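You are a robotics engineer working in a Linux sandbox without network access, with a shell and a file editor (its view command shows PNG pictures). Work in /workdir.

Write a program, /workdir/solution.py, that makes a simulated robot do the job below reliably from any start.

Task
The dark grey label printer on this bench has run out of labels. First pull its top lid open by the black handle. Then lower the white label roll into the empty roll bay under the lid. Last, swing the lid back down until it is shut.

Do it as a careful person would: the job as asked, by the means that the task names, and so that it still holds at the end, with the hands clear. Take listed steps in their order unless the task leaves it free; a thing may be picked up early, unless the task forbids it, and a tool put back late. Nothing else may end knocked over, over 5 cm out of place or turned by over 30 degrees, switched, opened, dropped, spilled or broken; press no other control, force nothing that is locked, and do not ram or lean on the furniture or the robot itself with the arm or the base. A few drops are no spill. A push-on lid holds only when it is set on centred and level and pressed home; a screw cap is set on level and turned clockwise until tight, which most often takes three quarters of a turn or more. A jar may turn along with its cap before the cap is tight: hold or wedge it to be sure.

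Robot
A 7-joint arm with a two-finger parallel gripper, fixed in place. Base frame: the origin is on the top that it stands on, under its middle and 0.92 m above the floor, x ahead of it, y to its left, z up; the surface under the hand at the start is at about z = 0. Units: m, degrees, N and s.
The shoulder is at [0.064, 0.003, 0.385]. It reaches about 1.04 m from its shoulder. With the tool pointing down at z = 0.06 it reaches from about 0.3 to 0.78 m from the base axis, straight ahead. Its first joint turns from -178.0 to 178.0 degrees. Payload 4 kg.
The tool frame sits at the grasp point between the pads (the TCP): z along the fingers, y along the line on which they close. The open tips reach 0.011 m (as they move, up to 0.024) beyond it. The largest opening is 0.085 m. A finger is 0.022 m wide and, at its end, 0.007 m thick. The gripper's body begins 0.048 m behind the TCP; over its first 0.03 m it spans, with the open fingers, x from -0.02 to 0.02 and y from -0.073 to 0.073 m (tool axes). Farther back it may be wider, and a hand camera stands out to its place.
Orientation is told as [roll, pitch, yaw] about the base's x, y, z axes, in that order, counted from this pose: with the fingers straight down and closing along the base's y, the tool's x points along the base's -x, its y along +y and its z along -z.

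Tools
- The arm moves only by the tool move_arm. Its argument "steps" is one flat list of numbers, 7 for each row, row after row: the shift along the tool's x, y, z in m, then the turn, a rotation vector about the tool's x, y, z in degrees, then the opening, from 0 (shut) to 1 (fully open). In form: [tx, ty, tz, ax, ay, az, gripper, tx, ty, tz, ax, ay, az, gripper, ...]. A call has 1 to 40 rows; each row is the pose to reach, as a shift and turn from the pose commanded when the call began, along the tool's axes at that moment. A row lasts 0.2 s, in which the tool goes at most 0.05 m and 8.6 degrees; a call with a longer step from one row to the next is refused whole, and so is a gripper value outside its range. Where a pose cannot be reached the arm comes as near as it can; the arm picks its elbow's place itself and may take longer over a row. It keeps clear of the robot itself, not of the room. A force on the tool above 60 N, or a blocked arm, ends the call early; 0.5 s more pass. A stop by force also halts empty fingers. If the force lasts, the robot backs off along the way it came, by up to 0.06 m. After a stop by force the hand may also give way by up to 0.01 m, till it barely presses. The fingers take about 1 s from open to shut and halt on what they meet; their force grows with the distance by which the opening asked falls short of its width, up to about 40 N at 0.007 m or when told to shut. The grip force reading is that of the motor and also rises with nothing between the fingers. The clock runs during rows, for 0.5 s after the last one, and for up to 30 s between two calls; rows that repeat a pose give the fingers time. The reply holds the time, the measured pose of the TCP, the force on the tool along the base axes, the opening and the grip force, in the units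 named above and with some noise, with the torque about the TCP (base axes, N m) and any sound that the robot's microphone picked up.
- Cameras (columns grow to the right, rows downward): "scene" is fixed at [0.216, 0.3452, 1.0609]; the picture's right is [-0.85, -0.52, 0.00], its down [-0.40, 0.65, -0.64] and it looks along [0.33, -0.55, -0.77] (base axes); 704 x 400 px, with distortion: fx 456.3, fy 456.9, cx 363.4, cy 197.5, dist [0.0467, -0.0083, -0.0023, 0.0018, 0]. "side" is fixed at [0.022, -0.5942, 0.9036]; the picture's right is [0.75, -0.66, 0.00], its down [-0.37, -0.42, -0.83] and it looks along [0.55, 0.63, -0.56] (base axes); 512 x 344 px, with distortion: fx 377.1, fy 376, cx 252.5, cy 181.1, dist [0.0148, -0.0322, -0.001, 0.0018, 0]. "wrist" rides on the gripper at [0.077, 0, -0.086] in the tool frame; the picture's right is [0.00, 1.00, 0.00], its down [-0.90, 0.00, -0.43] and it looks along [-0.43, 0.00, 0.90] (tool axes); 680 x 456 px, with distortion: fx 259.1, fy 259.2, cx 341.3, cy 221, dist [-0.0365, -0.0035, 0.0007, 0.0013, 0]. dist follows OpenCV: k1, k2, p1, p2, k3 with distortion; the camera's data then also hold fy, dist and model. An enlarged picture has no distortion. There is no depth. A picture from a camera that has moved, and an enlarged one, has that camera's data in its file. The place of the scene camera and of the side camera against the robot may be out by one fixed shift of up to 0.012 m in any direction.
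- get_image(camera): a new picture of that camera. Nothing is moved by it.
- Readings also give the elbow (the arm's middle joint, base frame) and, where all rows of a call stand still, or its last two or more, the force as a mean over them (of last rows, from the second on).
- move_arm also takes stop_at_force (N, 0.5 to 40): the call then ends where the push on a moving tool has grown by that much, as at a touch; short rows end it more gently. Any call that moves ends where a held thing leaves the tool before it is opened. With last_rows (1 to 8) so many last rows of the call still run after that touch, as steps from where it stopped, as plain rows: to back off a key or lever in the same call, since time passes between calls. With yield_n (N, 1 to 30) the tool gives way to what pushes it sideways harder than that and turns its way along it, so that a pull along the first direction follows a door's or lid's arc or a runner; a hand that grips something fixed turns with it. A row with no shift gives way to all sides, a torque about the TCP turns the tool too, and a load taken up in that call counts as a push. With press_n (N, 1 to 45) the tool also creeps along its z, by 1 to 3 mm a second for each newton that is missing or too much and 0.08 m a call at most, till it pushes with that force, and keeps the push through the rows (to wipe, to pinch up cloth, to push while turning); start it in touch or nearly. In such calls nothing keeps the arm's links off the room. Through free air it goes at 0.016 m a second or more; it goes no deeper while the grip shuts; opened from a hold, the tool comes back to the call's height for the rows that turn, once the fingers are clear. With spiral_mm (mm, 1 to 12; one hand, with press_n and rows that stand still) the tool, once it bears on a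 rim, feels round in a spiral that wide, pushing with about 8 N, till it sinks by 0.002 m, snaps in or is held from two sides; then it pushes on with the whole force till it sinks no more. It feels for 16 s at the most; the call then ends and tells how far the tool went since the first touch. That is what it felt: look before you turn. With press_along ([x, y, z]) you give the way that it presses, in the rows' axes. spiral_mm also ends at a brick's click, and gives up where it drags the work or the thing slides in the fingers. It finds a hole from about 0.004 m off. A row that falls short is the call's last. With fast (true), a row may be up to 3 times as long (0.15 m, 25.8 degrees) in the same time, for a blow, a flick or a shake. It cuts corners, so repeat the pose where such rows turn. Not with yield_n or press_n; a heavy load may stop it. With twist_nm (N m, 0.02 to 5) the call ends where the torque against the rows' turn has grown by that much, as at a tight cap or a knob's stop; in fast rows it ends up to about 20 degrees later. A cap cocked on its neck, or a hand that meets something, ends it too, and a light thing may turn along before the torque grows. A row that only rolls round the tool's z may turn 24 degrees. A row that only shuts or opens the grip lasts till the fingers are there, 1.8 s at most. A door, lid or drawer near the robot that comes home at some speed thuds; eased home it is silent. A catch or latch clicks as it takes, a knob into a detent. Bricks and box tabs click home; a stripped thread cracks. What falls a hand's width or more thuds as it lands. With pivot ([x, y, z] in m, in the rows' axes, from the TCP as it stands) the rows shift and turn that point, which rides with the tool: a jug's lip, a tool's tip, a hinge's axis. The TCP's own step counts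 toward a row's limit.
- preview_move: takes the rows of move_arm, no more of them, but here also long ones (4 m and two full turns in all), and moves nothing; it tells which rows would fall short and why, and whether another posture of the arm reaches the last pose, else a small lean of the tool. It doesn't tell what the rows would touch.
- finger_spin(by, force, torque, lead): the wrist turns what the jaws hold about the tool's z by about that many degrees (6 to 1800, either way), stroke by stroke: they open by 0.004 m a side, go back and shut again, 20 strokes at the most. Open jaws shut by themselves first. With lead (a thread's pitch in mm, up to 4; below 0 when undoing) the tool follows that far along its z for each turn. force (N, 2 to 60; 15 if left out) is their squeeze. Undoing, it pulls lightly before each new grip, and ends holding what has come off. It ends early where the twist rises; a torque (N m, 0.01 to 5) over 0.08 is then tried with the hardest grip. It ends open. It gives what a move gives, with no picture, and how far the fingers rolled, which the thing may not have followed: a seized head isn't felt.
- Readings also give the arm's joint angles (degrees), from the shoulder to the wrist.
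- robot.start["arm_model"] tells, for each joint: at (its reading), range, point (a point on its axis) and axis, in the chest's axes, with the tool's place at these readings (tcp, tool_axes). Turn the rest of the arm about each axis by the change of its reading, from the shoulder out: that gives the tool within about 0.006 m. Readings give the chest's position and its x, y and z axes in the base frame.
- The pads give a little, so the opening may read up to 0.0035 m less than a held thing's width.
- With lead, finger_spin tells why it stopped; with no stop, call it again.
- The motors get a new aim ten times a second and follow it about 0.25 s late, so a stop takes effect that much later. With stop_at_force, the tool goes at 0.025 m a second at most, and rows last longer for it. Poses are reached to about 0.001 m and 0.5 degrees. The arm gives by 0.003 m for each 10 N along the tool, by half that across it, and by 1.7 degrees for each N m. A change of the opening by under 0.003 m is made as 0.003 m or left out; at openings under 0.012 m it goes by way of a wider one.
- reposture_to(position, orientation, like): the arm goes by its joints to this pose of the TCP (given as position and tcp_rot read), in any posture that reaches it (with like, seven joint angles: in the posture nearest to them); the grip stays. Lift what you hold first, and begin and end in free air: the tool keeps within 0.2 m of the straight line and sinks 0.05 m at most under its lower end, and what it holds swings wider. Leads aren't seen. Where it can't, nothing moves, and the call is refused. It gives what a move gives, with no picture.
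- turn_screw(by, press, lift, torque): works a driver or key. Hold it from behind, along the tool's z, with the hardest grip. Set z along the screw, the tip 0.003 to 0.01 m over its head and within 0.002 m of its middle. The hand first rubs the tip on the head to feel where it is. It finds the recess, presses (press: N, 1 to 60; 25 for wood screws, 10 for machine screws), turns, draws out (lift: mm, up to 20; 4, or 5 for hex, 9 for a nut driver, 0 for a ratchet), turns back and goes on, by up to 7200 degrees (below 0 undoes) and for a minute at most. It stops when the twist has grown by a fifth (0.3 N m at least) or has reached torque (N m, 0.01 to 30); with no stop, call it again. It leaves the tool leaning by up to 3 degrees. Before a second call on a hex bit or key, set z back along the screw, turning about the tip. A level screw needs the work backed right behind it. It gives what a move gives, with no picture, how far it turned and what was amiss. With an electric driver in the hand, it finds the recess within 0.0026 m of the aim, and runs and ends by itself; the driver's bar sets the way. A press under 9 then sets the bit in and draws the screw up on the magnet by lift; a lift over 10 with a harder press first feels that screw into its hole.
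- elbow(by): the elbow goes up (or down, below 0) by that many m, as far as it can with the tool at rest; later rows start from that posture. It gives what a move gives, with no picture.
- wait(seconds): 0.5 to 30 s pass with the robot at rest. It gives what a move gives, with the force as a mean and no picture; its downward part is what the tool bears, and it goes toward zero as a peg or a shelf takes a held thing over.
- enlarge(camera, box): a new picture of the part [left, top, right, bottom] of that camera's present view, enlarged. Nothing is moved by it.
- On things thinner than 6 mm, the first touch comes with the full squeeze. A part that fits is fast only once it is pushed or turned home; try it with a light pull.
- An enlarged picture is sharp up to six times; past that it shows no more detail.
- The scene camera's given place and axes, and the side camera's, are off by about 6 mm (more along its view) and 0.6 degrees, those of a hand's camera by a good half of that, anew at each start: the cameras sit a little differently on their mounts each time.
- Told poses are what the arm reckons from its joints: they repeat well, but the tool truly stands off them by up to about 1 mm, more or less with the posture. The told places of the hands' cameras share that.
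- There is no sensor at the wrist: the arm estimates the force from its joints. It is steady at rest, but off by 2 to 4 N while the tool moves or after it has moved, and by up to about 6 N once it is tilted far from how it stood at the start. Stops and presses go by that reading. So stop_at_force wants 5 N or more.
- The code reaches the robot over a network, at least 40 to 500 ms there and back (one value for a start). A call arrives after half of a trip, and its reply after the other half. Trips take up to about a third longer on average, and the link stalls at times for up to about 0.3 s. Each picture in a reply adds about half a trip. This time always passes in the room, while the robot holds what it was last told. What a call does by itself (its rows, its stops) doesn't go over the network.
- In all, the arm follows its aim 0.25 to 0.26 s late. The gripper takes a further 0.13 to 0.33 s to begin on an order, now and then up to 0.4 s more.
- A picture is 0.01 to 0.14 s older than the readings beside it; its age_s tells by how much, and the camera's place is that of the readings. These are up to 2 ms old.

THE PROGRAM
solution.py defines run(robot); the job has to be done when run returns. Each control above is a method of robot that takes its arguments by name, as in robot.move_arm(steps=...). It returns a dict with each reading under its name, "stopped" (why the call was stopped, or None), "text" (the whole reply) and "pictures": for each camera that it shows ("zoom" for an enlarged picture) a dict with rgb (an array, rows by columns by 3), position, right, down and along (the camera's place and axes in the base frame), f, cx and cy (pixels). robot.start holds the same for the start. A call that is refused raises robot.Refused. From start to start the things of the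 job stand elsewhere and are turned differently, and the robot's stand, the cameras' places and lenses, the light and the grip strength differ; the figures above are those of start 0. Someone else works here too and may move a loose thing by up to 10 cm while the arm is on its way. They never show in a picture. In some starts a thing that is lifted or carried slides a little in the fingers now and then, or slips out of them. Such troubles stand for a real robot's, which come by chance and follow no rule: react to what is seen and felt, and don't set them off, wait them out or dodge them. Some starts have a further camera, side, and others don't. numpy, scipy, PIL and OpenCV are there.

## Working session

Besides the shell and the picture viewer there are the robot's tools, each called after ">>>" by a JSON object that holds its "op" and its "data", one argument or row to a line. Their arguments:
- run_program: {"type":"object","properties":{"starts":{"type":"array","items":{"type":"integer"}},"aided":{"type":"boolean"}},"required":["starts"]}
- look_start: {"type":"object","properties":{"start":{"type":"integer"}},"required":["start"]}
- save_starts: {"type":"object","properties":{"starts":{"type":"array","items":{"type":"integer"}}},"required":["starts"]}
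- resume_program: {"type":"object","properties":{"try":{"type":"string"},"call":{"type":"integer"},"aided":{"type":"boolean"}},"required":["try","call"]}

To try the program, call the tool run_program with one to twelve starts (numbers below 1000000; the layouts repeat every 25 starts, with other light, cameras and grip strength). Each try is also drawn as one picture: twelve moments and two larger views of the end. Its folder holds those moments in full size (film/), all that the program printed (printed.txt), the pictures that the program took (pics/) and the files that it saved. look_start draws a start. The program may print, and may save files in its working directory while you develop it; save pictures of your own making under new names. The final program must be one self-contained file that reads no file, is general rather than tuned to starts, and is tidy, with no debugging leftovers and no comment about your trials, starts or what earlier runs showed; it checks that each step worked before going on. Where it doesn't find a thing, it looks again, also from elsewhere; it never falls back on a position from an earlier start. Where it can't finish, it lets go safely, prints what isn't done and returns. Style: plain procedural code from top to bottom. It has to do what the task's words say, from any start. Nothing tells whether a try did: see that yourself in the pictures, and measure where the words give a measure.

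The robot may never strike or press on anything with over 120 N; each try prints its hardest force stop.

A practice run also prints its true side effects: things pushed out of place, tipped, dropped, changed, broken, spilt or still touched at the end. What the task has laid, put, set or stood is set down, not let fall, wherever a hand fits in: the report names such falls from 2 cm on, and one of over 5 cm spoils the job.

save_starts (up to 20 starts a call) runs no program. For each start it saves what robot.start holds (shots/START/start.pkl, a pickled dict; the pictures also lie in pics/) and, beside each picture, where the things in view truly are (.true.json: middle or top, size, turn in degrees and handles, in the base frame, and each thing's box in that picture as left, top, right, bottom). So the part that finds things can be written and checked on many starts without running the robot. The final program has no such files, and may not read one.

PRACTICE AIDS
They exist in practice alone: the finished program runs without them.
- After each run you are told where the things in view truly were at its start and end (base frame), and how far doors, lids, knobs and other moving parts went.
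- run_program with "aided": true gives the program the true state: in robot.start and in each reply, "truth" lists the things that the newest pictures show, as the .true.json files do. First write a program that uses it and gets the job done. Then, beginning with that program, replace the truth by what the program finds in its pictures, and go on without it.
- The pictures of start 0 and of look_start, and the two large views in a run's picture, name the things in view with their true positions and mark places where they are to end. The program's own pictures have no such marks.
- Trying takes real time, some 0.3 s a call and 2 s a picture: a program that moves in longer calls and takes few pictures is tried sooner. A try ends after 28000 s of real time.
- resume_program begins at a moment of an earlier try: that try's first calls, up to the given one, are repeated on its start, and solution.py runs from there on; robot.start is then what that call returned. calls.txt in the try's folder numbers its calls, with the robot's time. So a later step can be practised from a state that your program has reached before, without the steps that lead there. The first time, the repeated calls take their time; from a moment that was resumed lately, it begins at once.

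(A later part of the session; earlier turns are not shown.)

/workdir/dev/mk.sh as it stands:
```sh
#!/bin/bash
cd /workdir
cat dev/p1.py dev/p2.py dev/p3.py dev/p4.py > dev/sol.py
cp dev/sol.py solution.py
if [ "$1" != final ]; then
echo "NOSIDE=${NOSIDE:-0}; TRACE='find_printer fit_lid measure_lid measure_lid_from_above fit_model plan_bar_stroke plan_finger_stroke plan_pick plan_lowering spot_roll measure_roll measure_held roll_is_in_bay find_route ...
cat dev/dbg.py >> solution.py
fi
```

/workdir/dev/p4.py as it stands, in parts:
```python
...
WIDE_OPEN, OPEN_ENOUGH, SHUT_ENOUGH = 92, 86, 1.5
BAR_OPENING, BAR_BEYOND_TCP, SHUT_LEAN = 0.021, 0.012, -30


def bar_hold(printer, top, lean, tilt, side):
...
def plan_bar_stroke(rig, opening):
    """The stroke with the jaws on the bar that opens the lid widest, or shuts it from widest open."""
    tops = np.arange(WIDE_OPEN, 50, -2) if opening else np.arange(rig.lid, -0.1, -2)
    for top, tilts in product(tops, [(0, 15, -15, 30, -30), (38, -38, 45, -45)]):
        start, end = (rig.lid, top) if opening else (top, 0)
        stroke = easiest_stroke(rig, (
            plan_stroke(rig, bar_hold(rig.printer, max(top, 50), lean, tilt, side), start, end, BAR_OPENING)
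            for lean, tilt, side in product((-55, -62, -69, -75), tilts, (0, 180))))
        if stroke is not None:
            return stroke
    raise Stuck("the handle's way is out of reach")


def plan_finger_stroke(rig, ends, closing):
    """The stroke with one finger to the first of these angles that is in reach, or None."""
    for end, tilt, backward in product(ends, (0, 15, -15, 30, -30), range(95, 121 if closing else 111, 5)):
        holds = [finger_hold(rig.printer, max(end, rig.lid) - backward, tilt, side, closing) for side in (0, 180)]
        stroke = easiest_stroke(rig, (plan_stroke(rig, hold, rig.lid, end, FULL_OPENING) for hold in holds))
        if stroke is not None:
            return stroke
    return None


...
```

```bash
cd /workdir; cat dev/p2.py
```

```text
# ---------------------------------------------------------------- pictures

def read_view(rig, picture, name):
    """A picture with its camera's pose, and a mask of the pixels that the robot does not hide."""
    pose = shift(*picture["position"])
    pose[:3, :3] = Rotation.from_matrix(np.c_[picture["right"], picture["down"], picture["along"]]).as_matrix()
    lens = np.array([[picture["f"], 0, picture["cx"]], [0, picture.get("fy", picture["f"]), picture["cy"]], [0, 0, 1]])
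    view = SimpleNamespace(rgb=np.asarray(picture["rgb"], np.float32), pose=pose, lens=lens, wrist=name == "wrist",
                           distortion=np.array(picture.get("dist", np.zeros(5)), float))
    hidden = np.zeros(view.rgb.shape[:2], np.uint8)
    shape = arm_shape(rig.arm, np.array(rig.now["joint angles"]), hand_shape(rig.now["opening"]))
    depths = place(inverse(pose), shape[:, :3])[:, 2]
    for pixel, depth, radius in zip(project(view, shape[:, :3]), depths, shape[:, 3]):
        if depth > radius + 0.02 and np.abs(pixel).max() < 2000:
            size = picture["f"] * (radius + 0.005) / depth
            cv2.circle(hidden, (int(pixel[0]), int(pixel[1])), int(size) + 1, 1, -1)
    if view.wrist:
        hidden[int(0.72 * len(hidden)):] = 1
        view.pose = pose @ rig.mount
    view.free = 1 - hidden.astype(np.float32)
    return view


def project(view, points, mount=np.eye(4)):
    """The pixels at which points show; far off the picture for those outside the field of view."""
    local = place(inverse(view.pose @ mount), points)
    depth = np.maximum(local[..., 2], 1e-6)
    x, y = local[..., 0] / depth, local[..., 1] / depth
    k1, k2, p1, p2, k3 = view.distortion
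    r2 = x * x + y * y
    radial = 1 + r2 * (k1 + r2 * (k2 + r2 * k3))
    u = x * radial + 2 * p1 * x * y + p2 * (r2 + 2 * x * x)
    v = y * radial + 2 * p2 * x * y + p1 * (r2 + 2 * y * y)
    pixels = np.stack([u, v], axis=-1) * view.lens.diagonal()[:2] + view.lens[:2, 2]
    return np.where(r2[..., None] < 3.5, pixels, -9999.0)


def sample(image, pixels):
    """An image's values at a two-dimensional array of pixels; zero outside the image."""
    return cv2.remap(image, pixels.astype(np.float32), None, cv2.INTER_LINEAR)


def level_grid(middle, half, cell, height):
    steps = np.arange(-half, half + cell / 2, cell)
    x, y = np.meshgrid(middle[0] + steps, middle[1] + steps)
    return np.stack([x, y, np.full_like(x, height)], axis=-1)


def guess_printer(views, rejected):
    """Where a printer-sized block is dark in all the views. Front and back may be swapped."""
    cell, dark, seen = 0.01, 1.0, 0.0
    for view in views:
        value, level = view.rgb.max(axis=2), np.percentile(view.rgb.max(axis=2), 92)
        grey = (value < 0.62 * level) & (np.ptp(view.rgb, axis=2) < 0.07 * level + 0.22 * value)
        light = cv2.blur((~grey) * view.free, (3, 3))
        for height in (0.03, 0.14, 0.26):
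            grid = level_grid((0, 0), 1.2, cell, height)
            pixels = project(view, grid)
            dark = dark * (1 - 0.6 * sample(light, pixels))
            seen = seen + sample(view.free, pixels) / 3
    solid = (dark * np.clip(seen / 2, 0, 1)).astype(np.float32)
    distance = np.linalg.norm(grid[..., :2], axis=2)
    possible = (distance > 0.3) & (distance < 0.95)
    for point in rejected:
        possible &= np.linalg.norm(grid[..., :2] - point[:2], axis=2) > 0.15
    best_score, best = -1.0, None
    for heading in range(0, 180, 5):
        local = np.abs(place(turn(Z, -heading), level_grid((0, 0), 0.34, cell, 0)))
        beyond = np.maximum(local[..., 0] - PRINTER_HALF_WIDTH, local[..., 1] - PRINTER_LENGTH / 2)
        inside, around = beyond < 0, (beyond > 0) & (beyond < 0.05)
        score = cv2.filter2D(solid, -1, inside / inside.sum() - 0.7 * around / around.sum()) * possible
        if score.max() > best_score:
            x, y, _ = grid.reshape(-1, 3)[score.argmax()]
            best_score, best = score.max(), shift(x, y) @ turn(Z, heading) @ shift(y=-PRINTER_LENGTH / 2)
    return best


def guess_rolls(view, height, middle=(0, 0), half=1.1):
    """Middles of white rings with a dark core that lie level at this height, with their scores."""
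    cell = 0.004
    grid = level_grid(middle, half, cell, height)
    pixels = project(view, grid)
    white = sample(view.rgb.min(axis=2), pixels)
    free = sample(view.free, pixels)
    local = level_grid((0, 0), 0.08, cell, 0)
    radius, sector = np.hypot(local[..., 0], local[..., 1]), np.arctan2(local[..., 1], local[..., 0]) // (np.pi / 4)

    def mean_over(image, area):
        return cv2.filter2D(image, -1, area / area.sum())

    def sector_means(inner, outer):
        return [mean_over(white, (radius > inner) & (radius < outer) & (sector == s)) for s in range(-4, 4)]

    ring = np.min(sector_means(0.029, 0.046), axis=0)
    outside = np.sort(sector_means(0.064, 0.078), axis=0)
    core = mean_over(white, radius < 0.015)
    score = (ring - np.maximum(core, 0.8 * outside[1])) / (ring + 40) * (mean_over(free, radius < 0.02) > 0.9)
    peaks = (score == cv2.dilate(score, np.ones((15, 15)))) & (score > 0.2)
    return list(zip(score[peaks], grid[peaks]))


def bevelled_box(low, high, profile):
    """Corners of a box whose edges follow a profile of (sideways, upright) insets."""
    low, high, corners = np.array(low), np.array(high), []
    for signs, (side, up) in product(product((1, -1), repeat=3), profile):
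        for inset in ((side, profile[0][0], up), (profile[0][0], side, up)):
            corners.append((low + high) / 2 + np.array(signs) * ((high - low) / 2 - inset))
    return np.array(corners)


def circle(radius, z, count=48):
    angles = np.linspace(0, 2 * np.pi, count, endpoint=False)
    return np.c_[radius * np.cos(angles), radius * np.sin(angles), np.full(count, z)]


LID_CORNERS = bevelled_box((-PRINTER_HALF_WIDTH, 0, -LID_THICKNESS), (PRINTER_HALF_WIDTH, LID_LENGTH, 0),
                           [(LID_BEVEL, 0), (0, LID_BEVEL)])
PRINTER_CORNERS = np.vstack([
    LID_CORNERS + (0, 0, PRINTER_TOP),
    bevelled_box((-PRINTER_HALF_WIDTH, LID_LENGTH, 0), (PRINTER_HALF_WIDTH, PRINTER_LENGTH, FRONT_TOP),
                 [FRONT_ROUNDING * (1 - np.array([np.sin(a), np.cos(a)])) for a in np.linspace(0, np.pi / 2, 5)]),
    [(-PRINTER_HALF_WIDTH, 0, 0), (PRINTER_HALF_WIDTH, 0, 0)]])

BAR_CORNERS = np.vstack([circle(BAR_THICKNESS / 2, x, 12) for x in (-0.04, 0.04)])[:, ::-1] + HANDLE
ROLL_CORNERS = np.vstack([circle(ROLL_RADIUS, 0), circle(ROLL_RADIUS, -ROLL_HEIGHT)])

# A model has convex bodies, each with the sign of the step in brightness out of its outline (0: either).
# Only the outline beyond the given coordinates counts.
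PRINTER_MODEL = SimpleNamespace(bodies=[(PRINTER_CORNERS, 1)], channel=np.max, spacing=0.008, beyond=(-1, -1, 0.06))
LID_MODEL = SimpleNamespace(bodies=[(LID_CORNERS, 0), (BAR_CORNERS, 1)], channel=np.max, spacing=0.004,
                            beyond=(-1, 0.12, -1))
UNDERSIDE_MODEL = SimpleNamespace(bodies=[(LID_CORNERS, 1)], channel=np.max, spacing=0.004, beyond=(-1, 0.12, -1))
ROLL_MODEL = SimpleNamespace(bodies=[(ROLL_CORNERS, -1), (circle(CORE_RADIUS, 0), 1)], channel=np.min, spacing=0.003,
                             beyond=(-1, -1, -1))


def match_outline(view, model, pose, mount, search):
    """Look across a model's outline for its edges, up to search pixels to either side.

    Gives the outline's points in view, the directions across it, the edges' pixels and their contrast.
    """
    points, alongs, signs = [], [], []
    for corners, sign in model.bodies:
        local = place(inverse(view.pose @ mount) @ pose, corners)
        flat = local[:, :2] / np.maximum(local[:, 2:], 0.01)
        ring = corners[cv2.convexHull(flat.astype(np.float32), returnPoints=False).ravel()]
        for a, b in zip(ring, np.roll(ring, -1, axis=0)):
            count = int(np.linalg.norm(b - a) / model.spacing + 0.5)
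            points += [a + (b - a) * (i + 0.5) / count for i in range(count)]
            alongs += [(b - a) * 0.01] * count
            signs += [[sign]] * count
    points, signs = np.array(points), np.array(signs)
    pixels = project(view, place(pose, points), mount)
    across = (project(view, place(pose, points + alongs), mount) - pixels) @ [[0, -1], [1, 0]]
    across /= np.linalg.norm(across, axis=1, keepdims=True) + 1e-9
    offsets = np.arange(-search - 1.5, search + 1.6, 0.5)
    lines = pixels[:, None] + offsets[:, None] * across[:, None]
    profile = sample(cv2.GaussianBlur(model.channel(view.rgb, axis=2), (0, 0), 0.7), lines)
    rise = profile[:, 4:] - profile[:, :-4]
    rise = np.where(signs, signs * rise, np.abs(rise))
    peak = rise[:, 1:-1].argmax(axis=1) + 1
    before, contrast, after = (rise[np.arange(len(rise)), peak + i] for i in (-1, 0, 1))
    bend = np.minimum(before - 2 * contrast + after, -1e-3)
    found = offsets[2:][peak] + np.clip(0.25 * (before - after) / bend, -1, 1)
    shown = (sample(view.free, lines).min(axis=1) > 0.99) & (points > model.beyond).all(axis=1)
    return points[shown], across[shown], (pixels + found[:, None] * across)[shown], contrast[shown]


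def fit_model(views, model, pose, spread, mount_spread=(0,) * 6, searches=(16, 8, 4, 2)):
    """Fit a model's pose, and a correction to the wrist camera's mount, to the edges in some views.

    The spreads say how far off each of the six numbers of the two poses may be (0: not at all).
    Gives both, and the share of the outline in view that lies on an edge.
    """
    spread, state = np.r_[spread, mount_spread], np.zeros(12)

    def unpack(state):
        return pose @ from_step((state * spread)[:6]), from_step((state * spread)[6:])

    def misses(state, matches):
        body, mount = unpack(state)
        return np.concatenate([((project(view, place(body, points), mount) - edges) * across).sum(axis=1)
                               .clip(-50, 50) * (contrast > 8)
                               for view, (points, across, edges, contrast) in zip(views, matches)])

    for search in searches:
        matches = [match_outline(view, model, *unpack(state), search) for view in views]
        state = least_squares(lambda s: np.r_[0.15 * search * np.arctan(2 * misses(s, matches) / search), s],
                              state, max_nfev=25).x
    matches = [match_outline(view, model, *unpack(state), 3) for view in views]
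    good = (np.abs(misses(state, matches)) < 1.5) & (np.concatenate([m[3] for m in matches]) > 8)
    return *unpack(state), good.sum() / max(len(good), 40)


def handle_contrast(views, printer):
    """How much darker than the lid it is where the shut lid's handle and front gap should be."""
    ratios = []
    for view, (y, z, half) in product(views, [(HANDLE[1], PRINTER_TOP + HANDLE[2], 0.035),
                                              (LID_LENGTH + 0.001, PRINTER_TOP - 0.012, 0.11)]):
        strip = np.array([[(x, y + dy, z) for x in np.linspace(-half, half, 20)] for dy in (-0.004, 0, 0.004, -0.013)])
        pixels = project(view, place(printer, strip))
        if sample(view.free, pixels).min() > 0.99:
            values = sample(view.rgb.max(axis=2), pixels).mean(axis=1)
            ratios.append(1 - values[:3].min() / values[3])
    return np.mean(ratios) if ratios else 0.0
```

```bash
cd /workdir; python3 dev/sum.py 'runs/031*'; python3 - <<'E'
import re
s=open('dev/p4.py').read()
old='''    tops = np.arange(WIDE_OPEN, 50, -2) if opening else np.arange(rig.lid, -0.1, -2)
    for top, tilts in product(tops, [(0, 15, -15, 30, -30), (38, -38, 45, -45)]):
'''
new='''    tops = np.arange(WIDE_OPEN, 50, -2) if opening else np.arange(rig.lid, -0.1, -2)
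    choices = product(tops, (EASY_TILTS, STEEP_TILTS))
    for top, tilts in sorted(choices, key=lambda choice: 7 * (opening and choice[1] is STEEP_TILTS) - choice[0]):
'''
assert old in s
s=s.replace(old,new)
s=s.replace('''BAR_OPENING, BAR_BEYOND_TCP, SHUT_LEAN = 0.021, 0.012, -30
''','''BAR_OPENING, BAR_BEYOND_TCP, SHUT_LEAN = 0.021, 0.012, -30
EASY_TILTS, STEEP_TILTS = (0, 15, -15, 30, -30), (38, -38, 45, -45)
''')
s=s.replace("product(ends, (0, 15, -15, 30, -30), range","product(ends, EASY_TILTS, range")
open('dev/p4.py','w').write(s)
E
dev/mk.sh; nproc; time OMP_NUM_THREADS=1 python3 dev/sweep.py $(seq 0 24)
```

```text
031_start14 |  | grip  | sh 
031_start39 |  | grip  | sh 
031_start139 |  | grip  | sh 
2
0 bar 0>92 l-62 t-30 s180 x13 | low slant0 tip0 tw0 x0 n2 | pick h60 t0 | bar 92>0 l-69 t-30 s180 x12 [3s]
1 bar 0>92 l-69 t-30 s180 x11 | low slant0 tip0 tw-0 x0 n2 | pick h-105 t0 | bar 92>0 l-69 t-30 s180 x12 [3s]
2 bar 0>88 l-69 t-30 s180 x43 | low slant0 tip0 tw-0 x0 n2 | pick h-75 t0 | bar 88>0 l-69 t-30 s180 x49 [2s]
3 bar 0>70 l-75 t0 s180 x31 | fin 70>92 l-8 t0 s180 x22 | low slant0 tip0 tw0 x0 n2 | pick h-165 t0 | fin 92>64 l-13 t0 s180 x26 | bar 64>0 l-75 t15 s180 x24 [5s]
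4 bar 0>88 l-62 t-45 s180 x41 | low slant0 tip0 tw-0 x0 n2 | pick h-15 t0 | bar 88>0 l-62 t-45 s180 x23 [3s]
5 bar 0>70 l-75 t0 s180 x24 | fin 70>92 l-8 t0 s180 x11 | low slant0 tip0 tw0 x0 n2 | pick h150 t0 | fin 92>64 l-8 t0 s180 x24 | bar 64>0 l-75 t15 s180 x14 [6s]
6 bar 0>70 l-75 t-15 s0 x47 | fin 70>92 l-13 t0 s0 x36 | low slant0 tip0 tw-0 x0 n2 | pick h0 t12 | fin 92>66 l-13 t0 s0 x7 | bar 66>0 l-69 t-15 s0 x32 [4s]
7 bar 0>70 l-75 t0 s180 x31 | fin 70>92 l-8 t0 s180 x23 | low slant0 tip0 tw0 x0 n2 | pick h180 t0 | fin 92>64 l-13 t0 s180 x26 | bar 64>0 l-75 t15 s180 x24 [5s]
8 bar 0>92 l-55 t-30 s180 x13 | low slant0 tip0 tw0 x0 n2 | pick h-30 t0 | bar 92>0 l-69 t-30 s180 x8 [4s]
9 bar 0>70 l-75 t15 s180 x24 | fin 70>92 l-8 t0 s180 x21 | low slant0 tip0 tw0 x0 n2 | pick h0 t0 | fin 92>64 l-8 t0 s180 x47 | bar 64>0 l-75 t15 s180 x24 [5s]
10 bar 0>70 l-75 t15 s180 x24 | fin 70>92 l-8 t0 s180 x22 | low slant0 tip0 tw0 x0 n2 | pick h-15 t0 | fin 92>64 l-13 t0 s180 x26 | bar 64>0 l-75 t15 s180 x24 [5s]
11 bar 0>66 l-69 t-30 s0 x25 | fin 66>92 l-18 t0 s180 x29 | low slant0 tip0 tw0 x0 n2 | pick h90 t6 | fin 92>60 l-23 t0 s180 x19 | bar 60>0 l-75 t-15 s180 x18 [4s]
12 bar 0>92 l-69 t-30 s180 x21 | low slant0 tip0 tw-0 x0 n2 | pick h-75 t0 | bar 92>0 l-69 t-30 s180 x13 [3s]
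13 bar 0>92 l-55 t-30 s180 x13 | low slant0 tip0 tw0 x13 n2 | pick h45 t0 | bar 92>0 l-69 t-30 s180 x11 [3s]
14 bar 0>92 l-62 t-45 s180 x29 | low slant9 tip9 tw-0 x40 n1 | pick h-30 t0 | bar 92>0 l-62 t-45 s180 x26 [2s]
15 bar 0>70 l-75 t15 s180 x24 | fin 70>92 l-8 t0 s180 x22 | low slant0 tip0 tw0 x0 n2 | pick h-15 t0 | fin 92>64 l-13 t0 s180 x26 | bar 64>0 l-75 t15 s180 x24 [5s]
16 bar 0>70 l-75 t0 s0 x26 | fin 70>92 l-8 t0 s0 x23 | low slant0 tip0 tw0 x0 n2 | pick h-15 t0 | fin 92>64 l-13 t0 s0 x26 | bar 64>0 l-75 t-15 s0 x12 [5s]
17 bar 0>66 l-75 t0 s180 x18 | fin 66>92 l-13 t0 s180 x41 | low slant0 tip0 tw0 x0 n2 | pick h0 t0 | fin 92>60 l-18 t0 s180 x24 | bar 60>0 l-75 t0 s180 x9 [5s]
18 bar 0>92 l-75 t-15 s180 x2 | low slant0 tip0 tw0 x0 n2 | pick h75 t0 | bar 92>0 l-75 t-15 s180 x3 [4s]
19 bar 0>70 l-75 t15 s180 x24 | fin 70>92 l-8 t0 s180 x23 | low slant0 tip0 tw0 x0 n2 | pick h180 t0 | fin 92>64 l-13 t0 s180 x26 | bar 64>0 l-75 t15 s180 x24 [5s]
20 bar 0>66 l-75 t0 s180 x17 | fin 66>92 l-13 t0 s180 x39 | low slant0 tip0 tw0 x0 n2 | pick h180 t0 | fin 92>60 l-18 t0 s180 x23 | bar 60>0 l-75 t0 s180 x9 [5s]
21 bar 0>92 l-69 t-30 s180 x21 | low slant0 tip0 tw-0 x0 n2 | pick h-75 t0 | bar 92>0 l-69 t-30 s180 x13 [3s]
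22 bar 0>92 l-69 t-30 s180 x8 | low slant0 tip0 tw0 x0 n2 | pick h45 t0 | bar 92>0 l-69 t-30 s180 x6 [4s]
23 bar 0>88 l-69 t-30 s180 x43 | low slant0 tip0 tw-0 x0 n2 | pick h-105 t0 | bar 88>0 l-69 t-30 s180 x49 [2s]
24 bar 0>92 l-69 t-30 s180 x8 | low slant0 tip0 tw0 x0 n2 | pick h60 t0 | bar 92>0 l-69 t-30 s180 x6 [4s]
real	0m52.328s
user	1m39.916s
sys	0m0.059s
```

>>> {"op": "run_program", "data": {
  "starts": [14,39,64,89,114,139,4,29,6,11,13,23],
  "aided": true
}}

```text
start 14: the program ran to its end; ended at 361 s after 205 calls; force stops 0; side effects: none; picture: runs/032_start14/film.png
truly, at the start (base frame, m): invoice label printer lid middle [0.657, 0.474, 0.261], turned to -0.0 degrees (shut 0.0, open 100.0); label roll middle [0.395, 0.136, 0.052], turned -39.0 degrees
truly, at the end (base frame, m): invoice label printer lid middle [0.657, 0.474, 0.261], turned to -0.0 degrees (shut 0.0, open 100.0); label roll middle [0.665, 0.466, 0.142], turned 69.0 degrees
truly, parts that move: invoice label printer lid turns from 0 (shut) to 100 (open) degrees: -0 at the start, -0 to 90.8 on the way, -0 at the end; invoice label printer print button slides from 0 (shut) to 4 (open) mm: -0 at the start, -0 to -0 on the way, -0 at the end; invoice label printer power switch turns from 0 (shut) to 90 (open) degrees: -0 at the start, -0 to -0 on the way, -0 at the end
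Done: the roll stands in the bay and the lid is shut.

start 39: the program ran to its end; ended at 342 s after 210 calls; force stops 0; side effects: none; picture: runs/032_start39/film.png
truly, at the start (base frame, m): invoice label printer lid middle [0.657, 0.474, 0.261], turned to -0.0 degrees (shut 0.0, open 100.0); label roll middle [0.395, 0.136, 0.052], turned -39.0 degrees
truly, at the end (base frame, m): invoice label printer lid middle [0.752, 0.379, 0.41], turned to 91.0 degrees (shut 0.0, open 100.0); label roll middle [0.4, 0.135, 0.052], turned -26.0 degrees
truly, parts that move: invoice label printer lid turns from 0 (shut) to 100 (open) degrees: -0 at the start, -0 to 91 on the way, 91 at the end; invoice label printer print button slides from 0 (shut) to 4 (open) mm: -0 at the start, -0 to -0 on the way, -0 at the end; invoice label printer power switch turns from 0 (shut) to 90 (open) degrees: -0 at the start, -0 to -0 on the way, -0 at the end
Stopped: the roll did not get into the bay. Not done: put the roll in the bay, shut the lid.

start 64: the program ran to its end; ended at 309 s after 192 calls; force stops 0; side effects: none; picture: runs/032_start64/film.png
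truly, at the start (base frame, m): invoice label printer lid middle [0.658, 0.474, 0.261], turned to -0.0 degrees (shut 0.0, open 100.0); label roll middle [0.395, 0.136, 0.052], turned -39.0 degrees
truly, at the end (base frame, m): invoice label printer lid middle [0.753, 0.378, 0.41], turned to 91.5 degrees (shut 0.0, open 100.0); label roll middle [0.397, 0.137, 0.052], turned -23.0 degrees
truly, parts that move: invoice label printer lid turns from 0 (shut) to 100 (open) degrees: -0 at the start, -0 to 91.5 on the way, 91.5 at the end; invoice label printer print button slides from 0 (shut) to 4 (open) mm: -0 at the start, -0 to -0 on the way, -0 at the end; invoice label printer power switch turns from 0 (shut) to 90 (open) degrees: -0 at the start, -0 to -0 on the way, -0 at the end
Stopped: the roll did not get into the bay. Not done: put the roll in the bay, shut the lid.

start 89: the program ran to its end; ended at 377 s after 215 calls; force stops 0; side effects: none; picture: runs/032_start89/film.png
truly, at the start (base frame, m): invoice label printer lid middle [0.658, 0.474, 0.261], turned to -0.0 degrees (shut 0.0, open 100.0); label roll middle [0.395, 0.136, 0.052], turned -39.0 degrees
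truly, at the end (base frame, m): invoice label printer lid middle [0.75, 0.382, 0.41], turned to 89.6 degrees (shut 0.0, open 100.0); label roll middle [0.402, 0.135, 0.052], turned -21.0 degrees
truly, parts that move: invoice label printer lid turns from 0 (shut) to 100 (open) degrees: -0 at the start, -0 to 89.6 on the way, 89.6 at the end
Stopped: the roll did not get into the bay. Not done: put the roll in the bay, shut the lid.

start 114: the program ran to its end; ended at 278 s after 191 calls; force stops 0; side effects: none; picture: runs/032_start114/film.png
truly, at the start (base frame, m): invoice label printer lid middle [0.657, 0.474, 0.261], turned to -0.0 degrees (shut 0.0, open 100.0); label roll middle [0.395, 0.136, 0.052], turned -39.0 degrees
truly, at the end (base frame, m): invoice label printer lid middle [0.749, 0.382, 0.41], turned to 89.4 degrees (shut 0.0, open 100.0); label roll middle [0.402, 0.136, 0.052], turned -21.0 degrees
truly, parts that move: invoice label printer lid turns from 0 (shut) to 100 (open) degrees: -0 at the start, -0 to 89.4 on the way, 89.4 at the end; invoice label printer print button slides from 0 (shut) to 4 (open) mm: -0 at the start, -0 to -0 on the way, -0 at the end; invoice label printer power switch turns from 0 (shut) to 90 (open) degrees: -0 at the start, -0 to -0 on the way, -0 at the end
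Stopped: the roll did not get into the bay. Not done: put the roll in the bay, shut the lid.

start 139: the program ran to its end; ended at 369 s after 209 calls; force stops 0; side effects: none; picture: runs/032_start139/film.png
truly, at the start (base frame, m): invoice label printer lid middle [0.658, 0.474, 0.261], turned to -0.0 degrees (shut 0.0, open 100.0); label roll middle [0.395, 0.136, 0.052], turned -39.0 degrees
truly, at the end (base frame, m): invoice label printer lid middle [0.658, 0.474, 0.261], turned to -0.0 degrees (shut 0.0, open 100.0); label roll middle [0.663, 0.462, 0.142], turned 68.0 degrees
truly, parts that move: invoice label printer lid turns from 0 (shut) to 100 (open) degrees: -0 at the start, -0 to 91.1 on the way, -0 at the end
Done: the roll stands in the bay and the lid is shut.

start 4: the program ran to its end; ended at 164 s after 68 calls; force stops 0; side effects: none; picture: runs/032_start4/film.png
truly, at the start (base frame, m): invoice label printer lid middle [0.657, 0.191, 0.261], turned to -0.0 degrees (shut 0.0, open 100.0); label roll middle [0.515, -0.106, 0.052], turned 125.0 degrees
truly, at the end (base frame, m): invoice label printer lid middle [0.657, 0.191, 0.261], turned to -0.0 degrees (shut 0.0, open 100.0); label roll middle [0.665, 0.183, 0.142], turned -174.0 degrees
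truly, parts that move: invoice label printer lid turns from 0 (shut) to 100 (open) degrees: -0 at the start, -0 to 87.5 on the way, -0 at the end
Done: the roll stands in the bay and the lid is shut.

start 29: the program ran to its end; ended at 162 s after 69 calls; force stops 0; side effects: none; picture: runs/032_start29/film.png
truly, at the start (base frame, m): invoice label printer lid middle [0.657, 0.191, 0.261], turned to -0.0 degrees (shut 0.0, open 100.0); label roll middle [0.515, -0.106, 0.052], turned 125.0 degrees
truly, at the end (base frame, m): invoice label printer lid middle [0.657, 0.191, 0.261], turned to -0.0 degrees (shut 0.0, open 100.0); label roll middle [0.666, 0.184, 0.142], turned -176.0 degrees
truly, parts that move: invoice label printer lid turns from 0 (shut) to 100 (open) degrees: -0 at the start, -0 to 87.2 on the way, -0 at the end
Done: the roll stands in the bay and the lid is shut.

start 6: the program ran to its end; ended at 66 s after 29 calls; force stops 0; side effects: none; picture: runs/032_start6/film.png
truly, at the start (base frame, m): invoice label printer lid middle [0.516, -0.233, 0.261], turned to -0.0 degrees (shut 0.0, open 100.0); label roll middle [0.008, -0.814, 0.052], turned -9.0 degrees
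truly, at the end (base frame, m): invoice label printer lid middle [0.516, -0.233, 0.261], turned to -0.0 degrees (shut 0.0, open 100.0); label roll middle [0.008, -0.814, 0.052], turned -9.0 degrees
truly, parts that move: invoice label printer lid turns from 0 (shut) to 100 (open) degrees: -0 at the start, -0 to -0 on the way, -0 at the end
Stopped: the lid did not come open. Not done: open the lid, put the roll in the bay, shut the lid.

start 11: the program ran to its end; ended at 244 s after 108 calls; force stops 0; side effects: none; picture: runs/032_start11/film.png
truly, at the start (base frame, m): invoice label printer lid middle [0.304, 0.516, 0.261], turned to -0.0 degrees (shut 0.0, open 100.0); label roll middle [0.837, -0.06, 0.052], turned -60.0 degrees
truly, at the end (base frame, m): invoice label printer lid middle [0.304, 0.516, 0.261], turned to -0.0 degrees (shut 0.0, open 100.0); label roll middle [0.314, 0.526, 0.142], turned -59.0 degrees
truly, parts that move: invoice label printer lid turns from 0 (shut) to 100 (open) degrees: -0 at the start, -0 to 91.6 on the way, -0 at the end; invoice label printer print button slides from 0 (shut) to 4 (open) mm: -0 at the start, -0 to -0 on the way, -0 at the end; invoice label printer power switch turns from 0 (shut) to 90 (open) degrees: -0 at the start, -0 to -0 on the way, -0 at the end
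Done: the roll stands in the bay and the lid is shut.

start 13: the program ran to its end; ended at 166 s after 66 calls; force stops 0; side effects: none; picture: runs/032_start13/film.png
truly, at the start (base frame, m): invoice label printer lid middle [0.7, 0.07, 0.261], turned to -0.0 degrees (shut 0.0, open 100.0); label roll middle [0.381, 0.289, 0.052], turned -71.0 degrees
truly, at the end (base frame, m): invoice label printer lid middle [0.7, 0.07, 0.261], turned to -0.0 degrees (shut 0.0, open 100.0); label roll middle [0.702, 0.06, 0.142], turned -114.0 degrees
truly, parts that move: invoice label printer lid turns from 0 (shut) to 100 (open) degrees: -0 at the start, -0 to 91.1 on the way, -0 at the end; invoice label printer print button slides from 0 (shut) to 4 (open) mm: -0 at the start, -0 to -0 on the way, -0 at the end; invoice label printer power switch turns from 0 (shut) to 90 (open) degrees: -0 at the start, -0 to -0 on the way, -0 at the end
Done: the roll stands in the bay and the lid is shut.

start 23: the program ran to its end; ended at 166 s after 70 calls; force stops 0; side effects: none; picture: runs/032_start23/film.png
truly, at the start (base frame, m): invoice label printer lid middle [0.587, 0.191, 0.261], turned to -0.0 degrees (shut 0.0, open 100.0); label roll middle [0.29, -0.126, 0.052], turned 176.0 degrees
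truly, at the end (base frame, m): invoice label printer lid middle [0.587, 0.191, 0.261], turned to -0.0 degrees (shut 0.0, open 100.0); label roll middle [0.595, 0.183, 0.142], turned -31.0 degrees
truly, parts that move: invoice label printer lid turns from 0 (shut) to 100 (open) degrees: -0 at the start, -0 to 87.7 on the way, -0 at the end
Done: the roll stands in the bay and the lid is shut.
```

```bash
cd /workdir; python3 dev/sum.py 'runs/032*' | cut -c1-900; echo; cat $(find runs/032_start6 -name trace.txt) | cut -c1-260
```

```text
032_start4 | find_route=None | find_route=None | P err -0.7,0.3,1.0,-0.03° | lid 87.4:87.5(0.89) | lid -0.0:0.0(0.75,hi) | grip -13 -13 -12 -12 -13 -13 -13 -13 -13 | sh .00 .95 .92 .95 .80
032_start6 | P err -0.5,2.4,-0.5,0.55° | find_route=None | reach_lid=False | lid -0.0:0.0(0.91) | find_route=None | reach_lid=False | lid -0.0:0.0(0.90) | find_route=None | reach_lid=False | lid -0.0:0.0(0.90) | find_route=None | reach_lid=False | lid -0.0:0.0(0.91) | find_route=None | reach_lid=False | lid -0.0:0.0(0.90) | Stopped: the lid did not come open. Not done: open the lid, put the roll in the bay, shut the lid. | grip  | sh 
032_start11 | find_route=None | find_route=None | find_route=None | find_route=None | find_route=None | find_route=None | find_route=None | find_route=None | P err 0.2,0.8,0.9,0.04° | lid 65.9:65.6(0.57) | lid 91.6:91.3(0.66) | drawn | lid 59.0:58.8(0.82) | lid -0.0:0.2(0.81,hi) | grip -9 -7 -13 -13 -10 -10 -10 -10 -10 | sh .00 .99 .00 .97 .92 .92 .79
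032_start13 | P err 5.3,2.5,0.5,0.48° | lid 91.1:91.2(0.77) | lid -0.0:0.0(0.85,hi) | grip -15 -15 -16 -15 -15/5° -15/5° -15/3° -16 | sh .00 .93 .94 .95 .91
032_start14 | P err -0.1,1.0,0.2,-0.03° | lid 90.7:90.9(0.72) | lid -0.0:0.0(0.81,hi) | grip -10 -8/8° -9 -9 -8 -8 -11 -9/9° -8/9° -9 -9 -9 -8 -11 -9/8° -9 -9 -9 -10 -10/6° -10 -10 -10 -10 -11 -11/5° -11/5° -11 -10 -10 -11 -10 -11/3° -11/3° -15/7° -10/6° -15/13° -14/13° -14/10° -11 | sh .00 .98 .89 .89 .89 .89 .90 .00 .98 .87 .87 .87 .87 .86 .00 .97 .86 .85 .86 .86 .86 .00 .98 .86 .86 .86 .86 .86 .00 .98 .86 .86 .86 .86 .86 .00 .97 .87 .87 .00
032_start23 | P err -0.5,0.2,0.3,-0.29° | lid 87.6:87.7(0.86) | lid -0.0:0.5(0.95,hi) | grip -14 -14 -14 -9 -8 -5 -5 -5 -6 -6 | sh .00 .93 .96 .96 .83
032_start29 | P err -1.5,0.7,0.2,-0.14° | lid 87.2:87.3(0.91) | lid -0.0:0.1(0.88,hi) | grip -14 -14 -14 -14 -14 -14 -13 | sh .00 .94 .95 .98 .83
032_start39 | P err 1.2,1.1,0.3,0.04° | lid 91.0:90.9(0.82) | SHORT@76 | SHORT@77 | SHORT@78 | SHORT@112 | SHORT@113 | SHORT@114 | Stopped: the roll did not get into the bay. Not done: put the roll in the bay, shut the lid. | grip -10 -9/3° -8/6° -8/6° -8/7° -9 -10 -9 -10 -9 -10 -10 -9 -14/7° -4 -5/9° -6/17° -5/17° -6/15° -5/14° -6/14° -5/7° -4 -4 -4 -4 -4 -10 -10 -8/10° -6/13° -11/21° -10/14° -10/13° -11/13° -9/7° -8 -3 -4 -3 -3 -11 -11/2° -10/9° -10 -10 -9 -11 -10/6° -10 -10 -11 -10 -10/6° -10 -10 -10 -10 | sh .00 .92 .96 .96 .96 .95 .94 .00 .88 .92 .93 .93 .93 .93 .00 .89 .97 .92 .96 .93 .94 .00 .97 .95 .94 .94 .94 .94 .00 .97 .97 .94 .94 .94 .97 .00 .98 .96 .96 .96 .96 .96
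032_start64 | P err -0.5,-0.5,0.5,-0.35° | lid 91.5:91.3(0.74) | Stopped: the roll did not get into the bay. Not done: put the roll in the bay, shut the lid. | grip -8/9° -8 -9 -9 -8 -8 -11 -9/8° -9 -9 -8 -9 -11 -9/8° -9 -9 -9 -11 -10/6° -11/6° -11/6° -10 -9 -9 -11 -11/5° -11/5° -10 -10 -10 -11 -11/3° -11/3° -11/3° -11/3° -11/3° -10 -10 -10 | sh .00 .97 .94 .95 .95 .95 .96 .00 .93 .95 .95 .95 .95 .95 .00 .99 .96 .97 .96 .95 .97 .00 .98 .96 .97 .94 .95 .97 .00 .98 .97 .97 .97 .97 .96 .00 .98 .94 .96 .96 .96 .96
032_start89 | find_route=None | find_route=None | find_route=None | find_route=None | find_route=None | find_route=None | find_route=None | find_route=None | find_route=None | find_route=None | P err 1.5,2.4,-1.0,0.14° | lid 89.6:89.4(0.76) | SHORT@53 | SHORT@54 | SHORT@55 | SHORT@90 | SHORT@91 | SHORT@92 | Stopped: the roll did not get into the bay. Not done: put the roll in the bay, shut the lid. | grip -11 -12 -14/6° -7 -8/9° -9/17° -9/17° -9/17° -10/15° -9/15° -9/14° -9/14° -1/7° -1 -0 12 12 11 -11 -12 -11 -15/7° -9 -9/8° -11/17° -12/17° -11/15° -11/14° -11/14° -10/7° -9 -5 -1 -1 -1 -1 -12 -11/8° -10 -10 -10 -12 -11/6° -11 -11 -11 -12 -12/4° -11/4° -11 -11 -12 -12 -12 -12 -10/8° -10 -10 -10 | sh .00 .75 .89 .89 .89 .89 .84 .00 .74 .89 .91 .88 .89 .91 .00 .72 .91 .91 .91 .91 .89 .00 .72 .94 .90 .90 .91 .91 .00 .72 .90 .91 .92 .92 .89 .00 .75 .90 .90 .90 .90 .90
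032_start114 | P err 1.8,2.2,-0.1,0.16° | lid 89.4:89.3(0.73) | Stopped: the roll did not get into the bay. Not done: put the roll in the bay, shut the lid. | grip -9/8° -10/8° -10/8° -11 -11 -10 -11 -12 -9/8° -10 -10 -10 -11 -3/9° -4 -3 -3 -12 -11/5° -10/5° -11 -11 -10 -8/9° -8/9° -8/9° -9 -9 -9 -8 -9/7° -10 -10 -9 | sh .00 .97 .88 .85 .85 .85 .85 .00 .89 .89 .86 .86 .86 .86 .00 .85 .88 .87 .86 .86 .86 .00 .93 .89 .88 .89 .89 .87 .00 .94 .90 .85 .85 .85 .86 .00 .94 .89 .86 .86 .86 .86
032_start139 | P err -0.4,0.2,1.0,-0.05° | lid 91.1:91.0(0.74) | lid -0.0:0.0(0.73,hi) | grip -8/9° -10/9° -9 -9 -9 -10 -9/9° -9 -10 -9 -11 -9/8° -9 -10 -10 -9 -10 -10/6° -10/6° -10 -9 -9 -11 -11/5° -11/5° -11/6° -11/5° -10 -10 -10 -11 -11/3° -11/3° -15/7° -11/6° -15/13° -15/13° -13/9° -10 | sh .00 .96 .96 .95 .96 .95 .96 .00 .94 .96 .96 .96 .96 .96 .00 .92 .94 .94 .94 .95 .95 .00 .95 .94 .95 .95 .95 .92 .00 .99 .93 .92 .92 .92 .92 .00 .99 .91 .91 .91 .89 .00

TRUE {'name': 'invoice label printer lid', 'centre': [0.516, -0.233, 0.261], 'axis': [0.71, 0.71, 0.0], 'pivot': [0.615, -0.332, 0.27]}
TRUE {'name': 'label roll', 'centre': [0.008, -0.814, 0.052]}
# find_route -> ([-25, 21, 0, 52, 0, 107, 140])
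1 repost t6.3 p[0.4073, -0.1042, 0.6129] r[1.2, 3.0, 98.4] F[-0.9, -1.0, 1.6] op0.0852/0.0 q[13, 10, 37, 58, -3, 113, -59] TRUE lid -0.0 TRUE roll ([0.008, -0.814, 0.052], 0, -9.0)
2 repost t12.3 p[0.4444, -0.1416, 0.5867] r[2.6, -2.0, -163.4] F[0.3, -0.6, -1.2] op0.0852/0.1 q[-6, 16, 19, 55, -2, 110, 40]
3 repost t18.3 p[0.4697, -0.1914, 0.5598] r[0.0, -0.1, -65.4] F[0.6, -0.4, 1.0] op0.0852/0.0 q[-24, 21, 2, 52, -1, 107, 140]
# find_route -> ([-27, 13, 0, 81, 0, 86, 52])
6 repost t25.6 p[0.426, -0.1855, 0.4617] r[0.1, -0.1, -155.3] F[-0.3, -1.9, -0.9] op0.0852/0.1 q[-25, 13, 3, 81, 0, 86, 52]
# find_route -> ([-21, 16, 0, 60, 0, 105, -44])
9 repost t33.3 p[0.4504, -0.1484, 0.5597] r[0.0, 0.1, 115.0] F[-0.7, -1.9, -1.7] op0.0852/0.1 q[-20, 16, 1, 60, 0, 104, -44]
# find_route -> ([-20, 20, 0, 71, 0, 88, -136])
12 repost t40.7 p[0.494, -0.154, 0.4614] r[0.2, 0.1, 24.7] F[-0.5, -0.1, 0.9] op0.0852/0.0 q[-19, 20, 2, 71, -1, 89, -135]
# share printer 0.88
# share printer 0.71
# find_printer -> None [1.8s]
#   printer pose[ 0.6145 -0.3296 -0.0005  0.      0.     45.55  ] mount pose[ 0.0032  0.003  -0.0036 -0.2641  0.1735  0.0642]
# plan_bar_stroke -> {'hold': {'lean': -75, 'side': 0, 'tilt': -15}, 'width': '0.021', 'start': '0.000', 'end': '70', 'tip_over': '15', 'strain': '47.076', 'joints': '[0, -9, 25, 134, -4, 22, -101]'}
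15 move_a t46.7 p[0.4941, -0.1539, 0.4613] r[0.3, 0.1, 24.8] F[-0.5, -0.3, 0.9] op0.0211/0.0 q[-19, 20, 2, 71, -1, 89, -135]
# find_route -> None
# reach_lid -> False
# fit_lid -> (0.909, 0.000)
# measure_lid -> True
#   lidnow 0.0
# plan_bar_stroke -> {'hold': {'lean': -75, 'side': 0, 'tilt': -15}, 'width': '0.021', 'start': '0.000', 'end': '70', 'tip_over': '15', 'strain': '47.076', 'joints': '[0, -9, 25, 134, -4, 22, -101]'}
18 move_a t50.8 p[0.4941, -0.1539, 0.4613] r[0.3, 0.1, 24.8] F[-0.5, -0.2, 0.7] op0.0211/0.0 q[-19, 20, 2, 71, -1, 89, -135]
# find_route -> None
# reach_lid -> False
# fit_lid -> (0.902, 0.000)
# measure_lid -> True
#   lidnow 0.0
# plan_bar_stroke -> {'hold': {'lean': -75, 'side': 0, 'tilt': -15}, 'width': '0.021', 'start': '0.000', 'end': '70', 'tip_over': '15', 'strain': '47.076', 'joints': '[0, -9, 25, 134, -4, 22, -101]'}
21 move_a t55.0 p[0.4941, -0.1539, 0.4613] r[0.3, 0.1, 24.8] F[-0.5, -0.1, 0.8] op0.0211/0.1 q[-19, 20, 2, 71, -1, 89, -135]
# find_route -> None
# reach_lid -> False
# fit_lid -> (0.902, 0.000)
# measure_lid -> True
#   lidnow 0.0
# plan_bar_stroke -> {'hold': {'lean': -75, 'side': 0, 'tilt': -15}, 'width': '0.021', 'start': '0.000', 'end': '70', 'tip_over': '15', 'strain': '47.076', 'joints': '[0, -9, 25, 134, -4, 22, -101]'}
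24 move_a t59.1 p[0.4941, -0.1539, 0.4613] r[0.3, 0.1, 24.8] F[-0.5, -0.1, 0.8] op0.0211/0.2 q[-19, 20, 2, 71, -1, 89, -135]
# find_route -> None
# reach_lid -> False
# fit_lid -> (0.909, 0.000)
# measure_lid -> True
#   lidnow 0.0
# plan_bar_stroke -> {'hold': {'lean': -75, 'side': 0, 'tilt': -15}, 'width': '0.021', 'start': '0.000', 'end': '70', 'tip_over': '15', 'strain': '47.076', 'joints': '[0, -9, 25, 134, -4, 22, -101]'}
27 move_a t63.3 p[0.4941, -0.1539, 0.4613] r[0.3, 0.1, 24.8] F[-0.5, -0.2, 0.8] op0.0211/0.1 q[-19, 20, 2, 71, -1, 89, -135]
# find_route -> None
# reach_lid -> False
# fit_lid -> (0.902, 0.000)
# measure_lid -> True
#   lidnow 0.0
Stopped: the lid did not come open. Not done: open the lid, put the roll in the bay, shut the lid.
```

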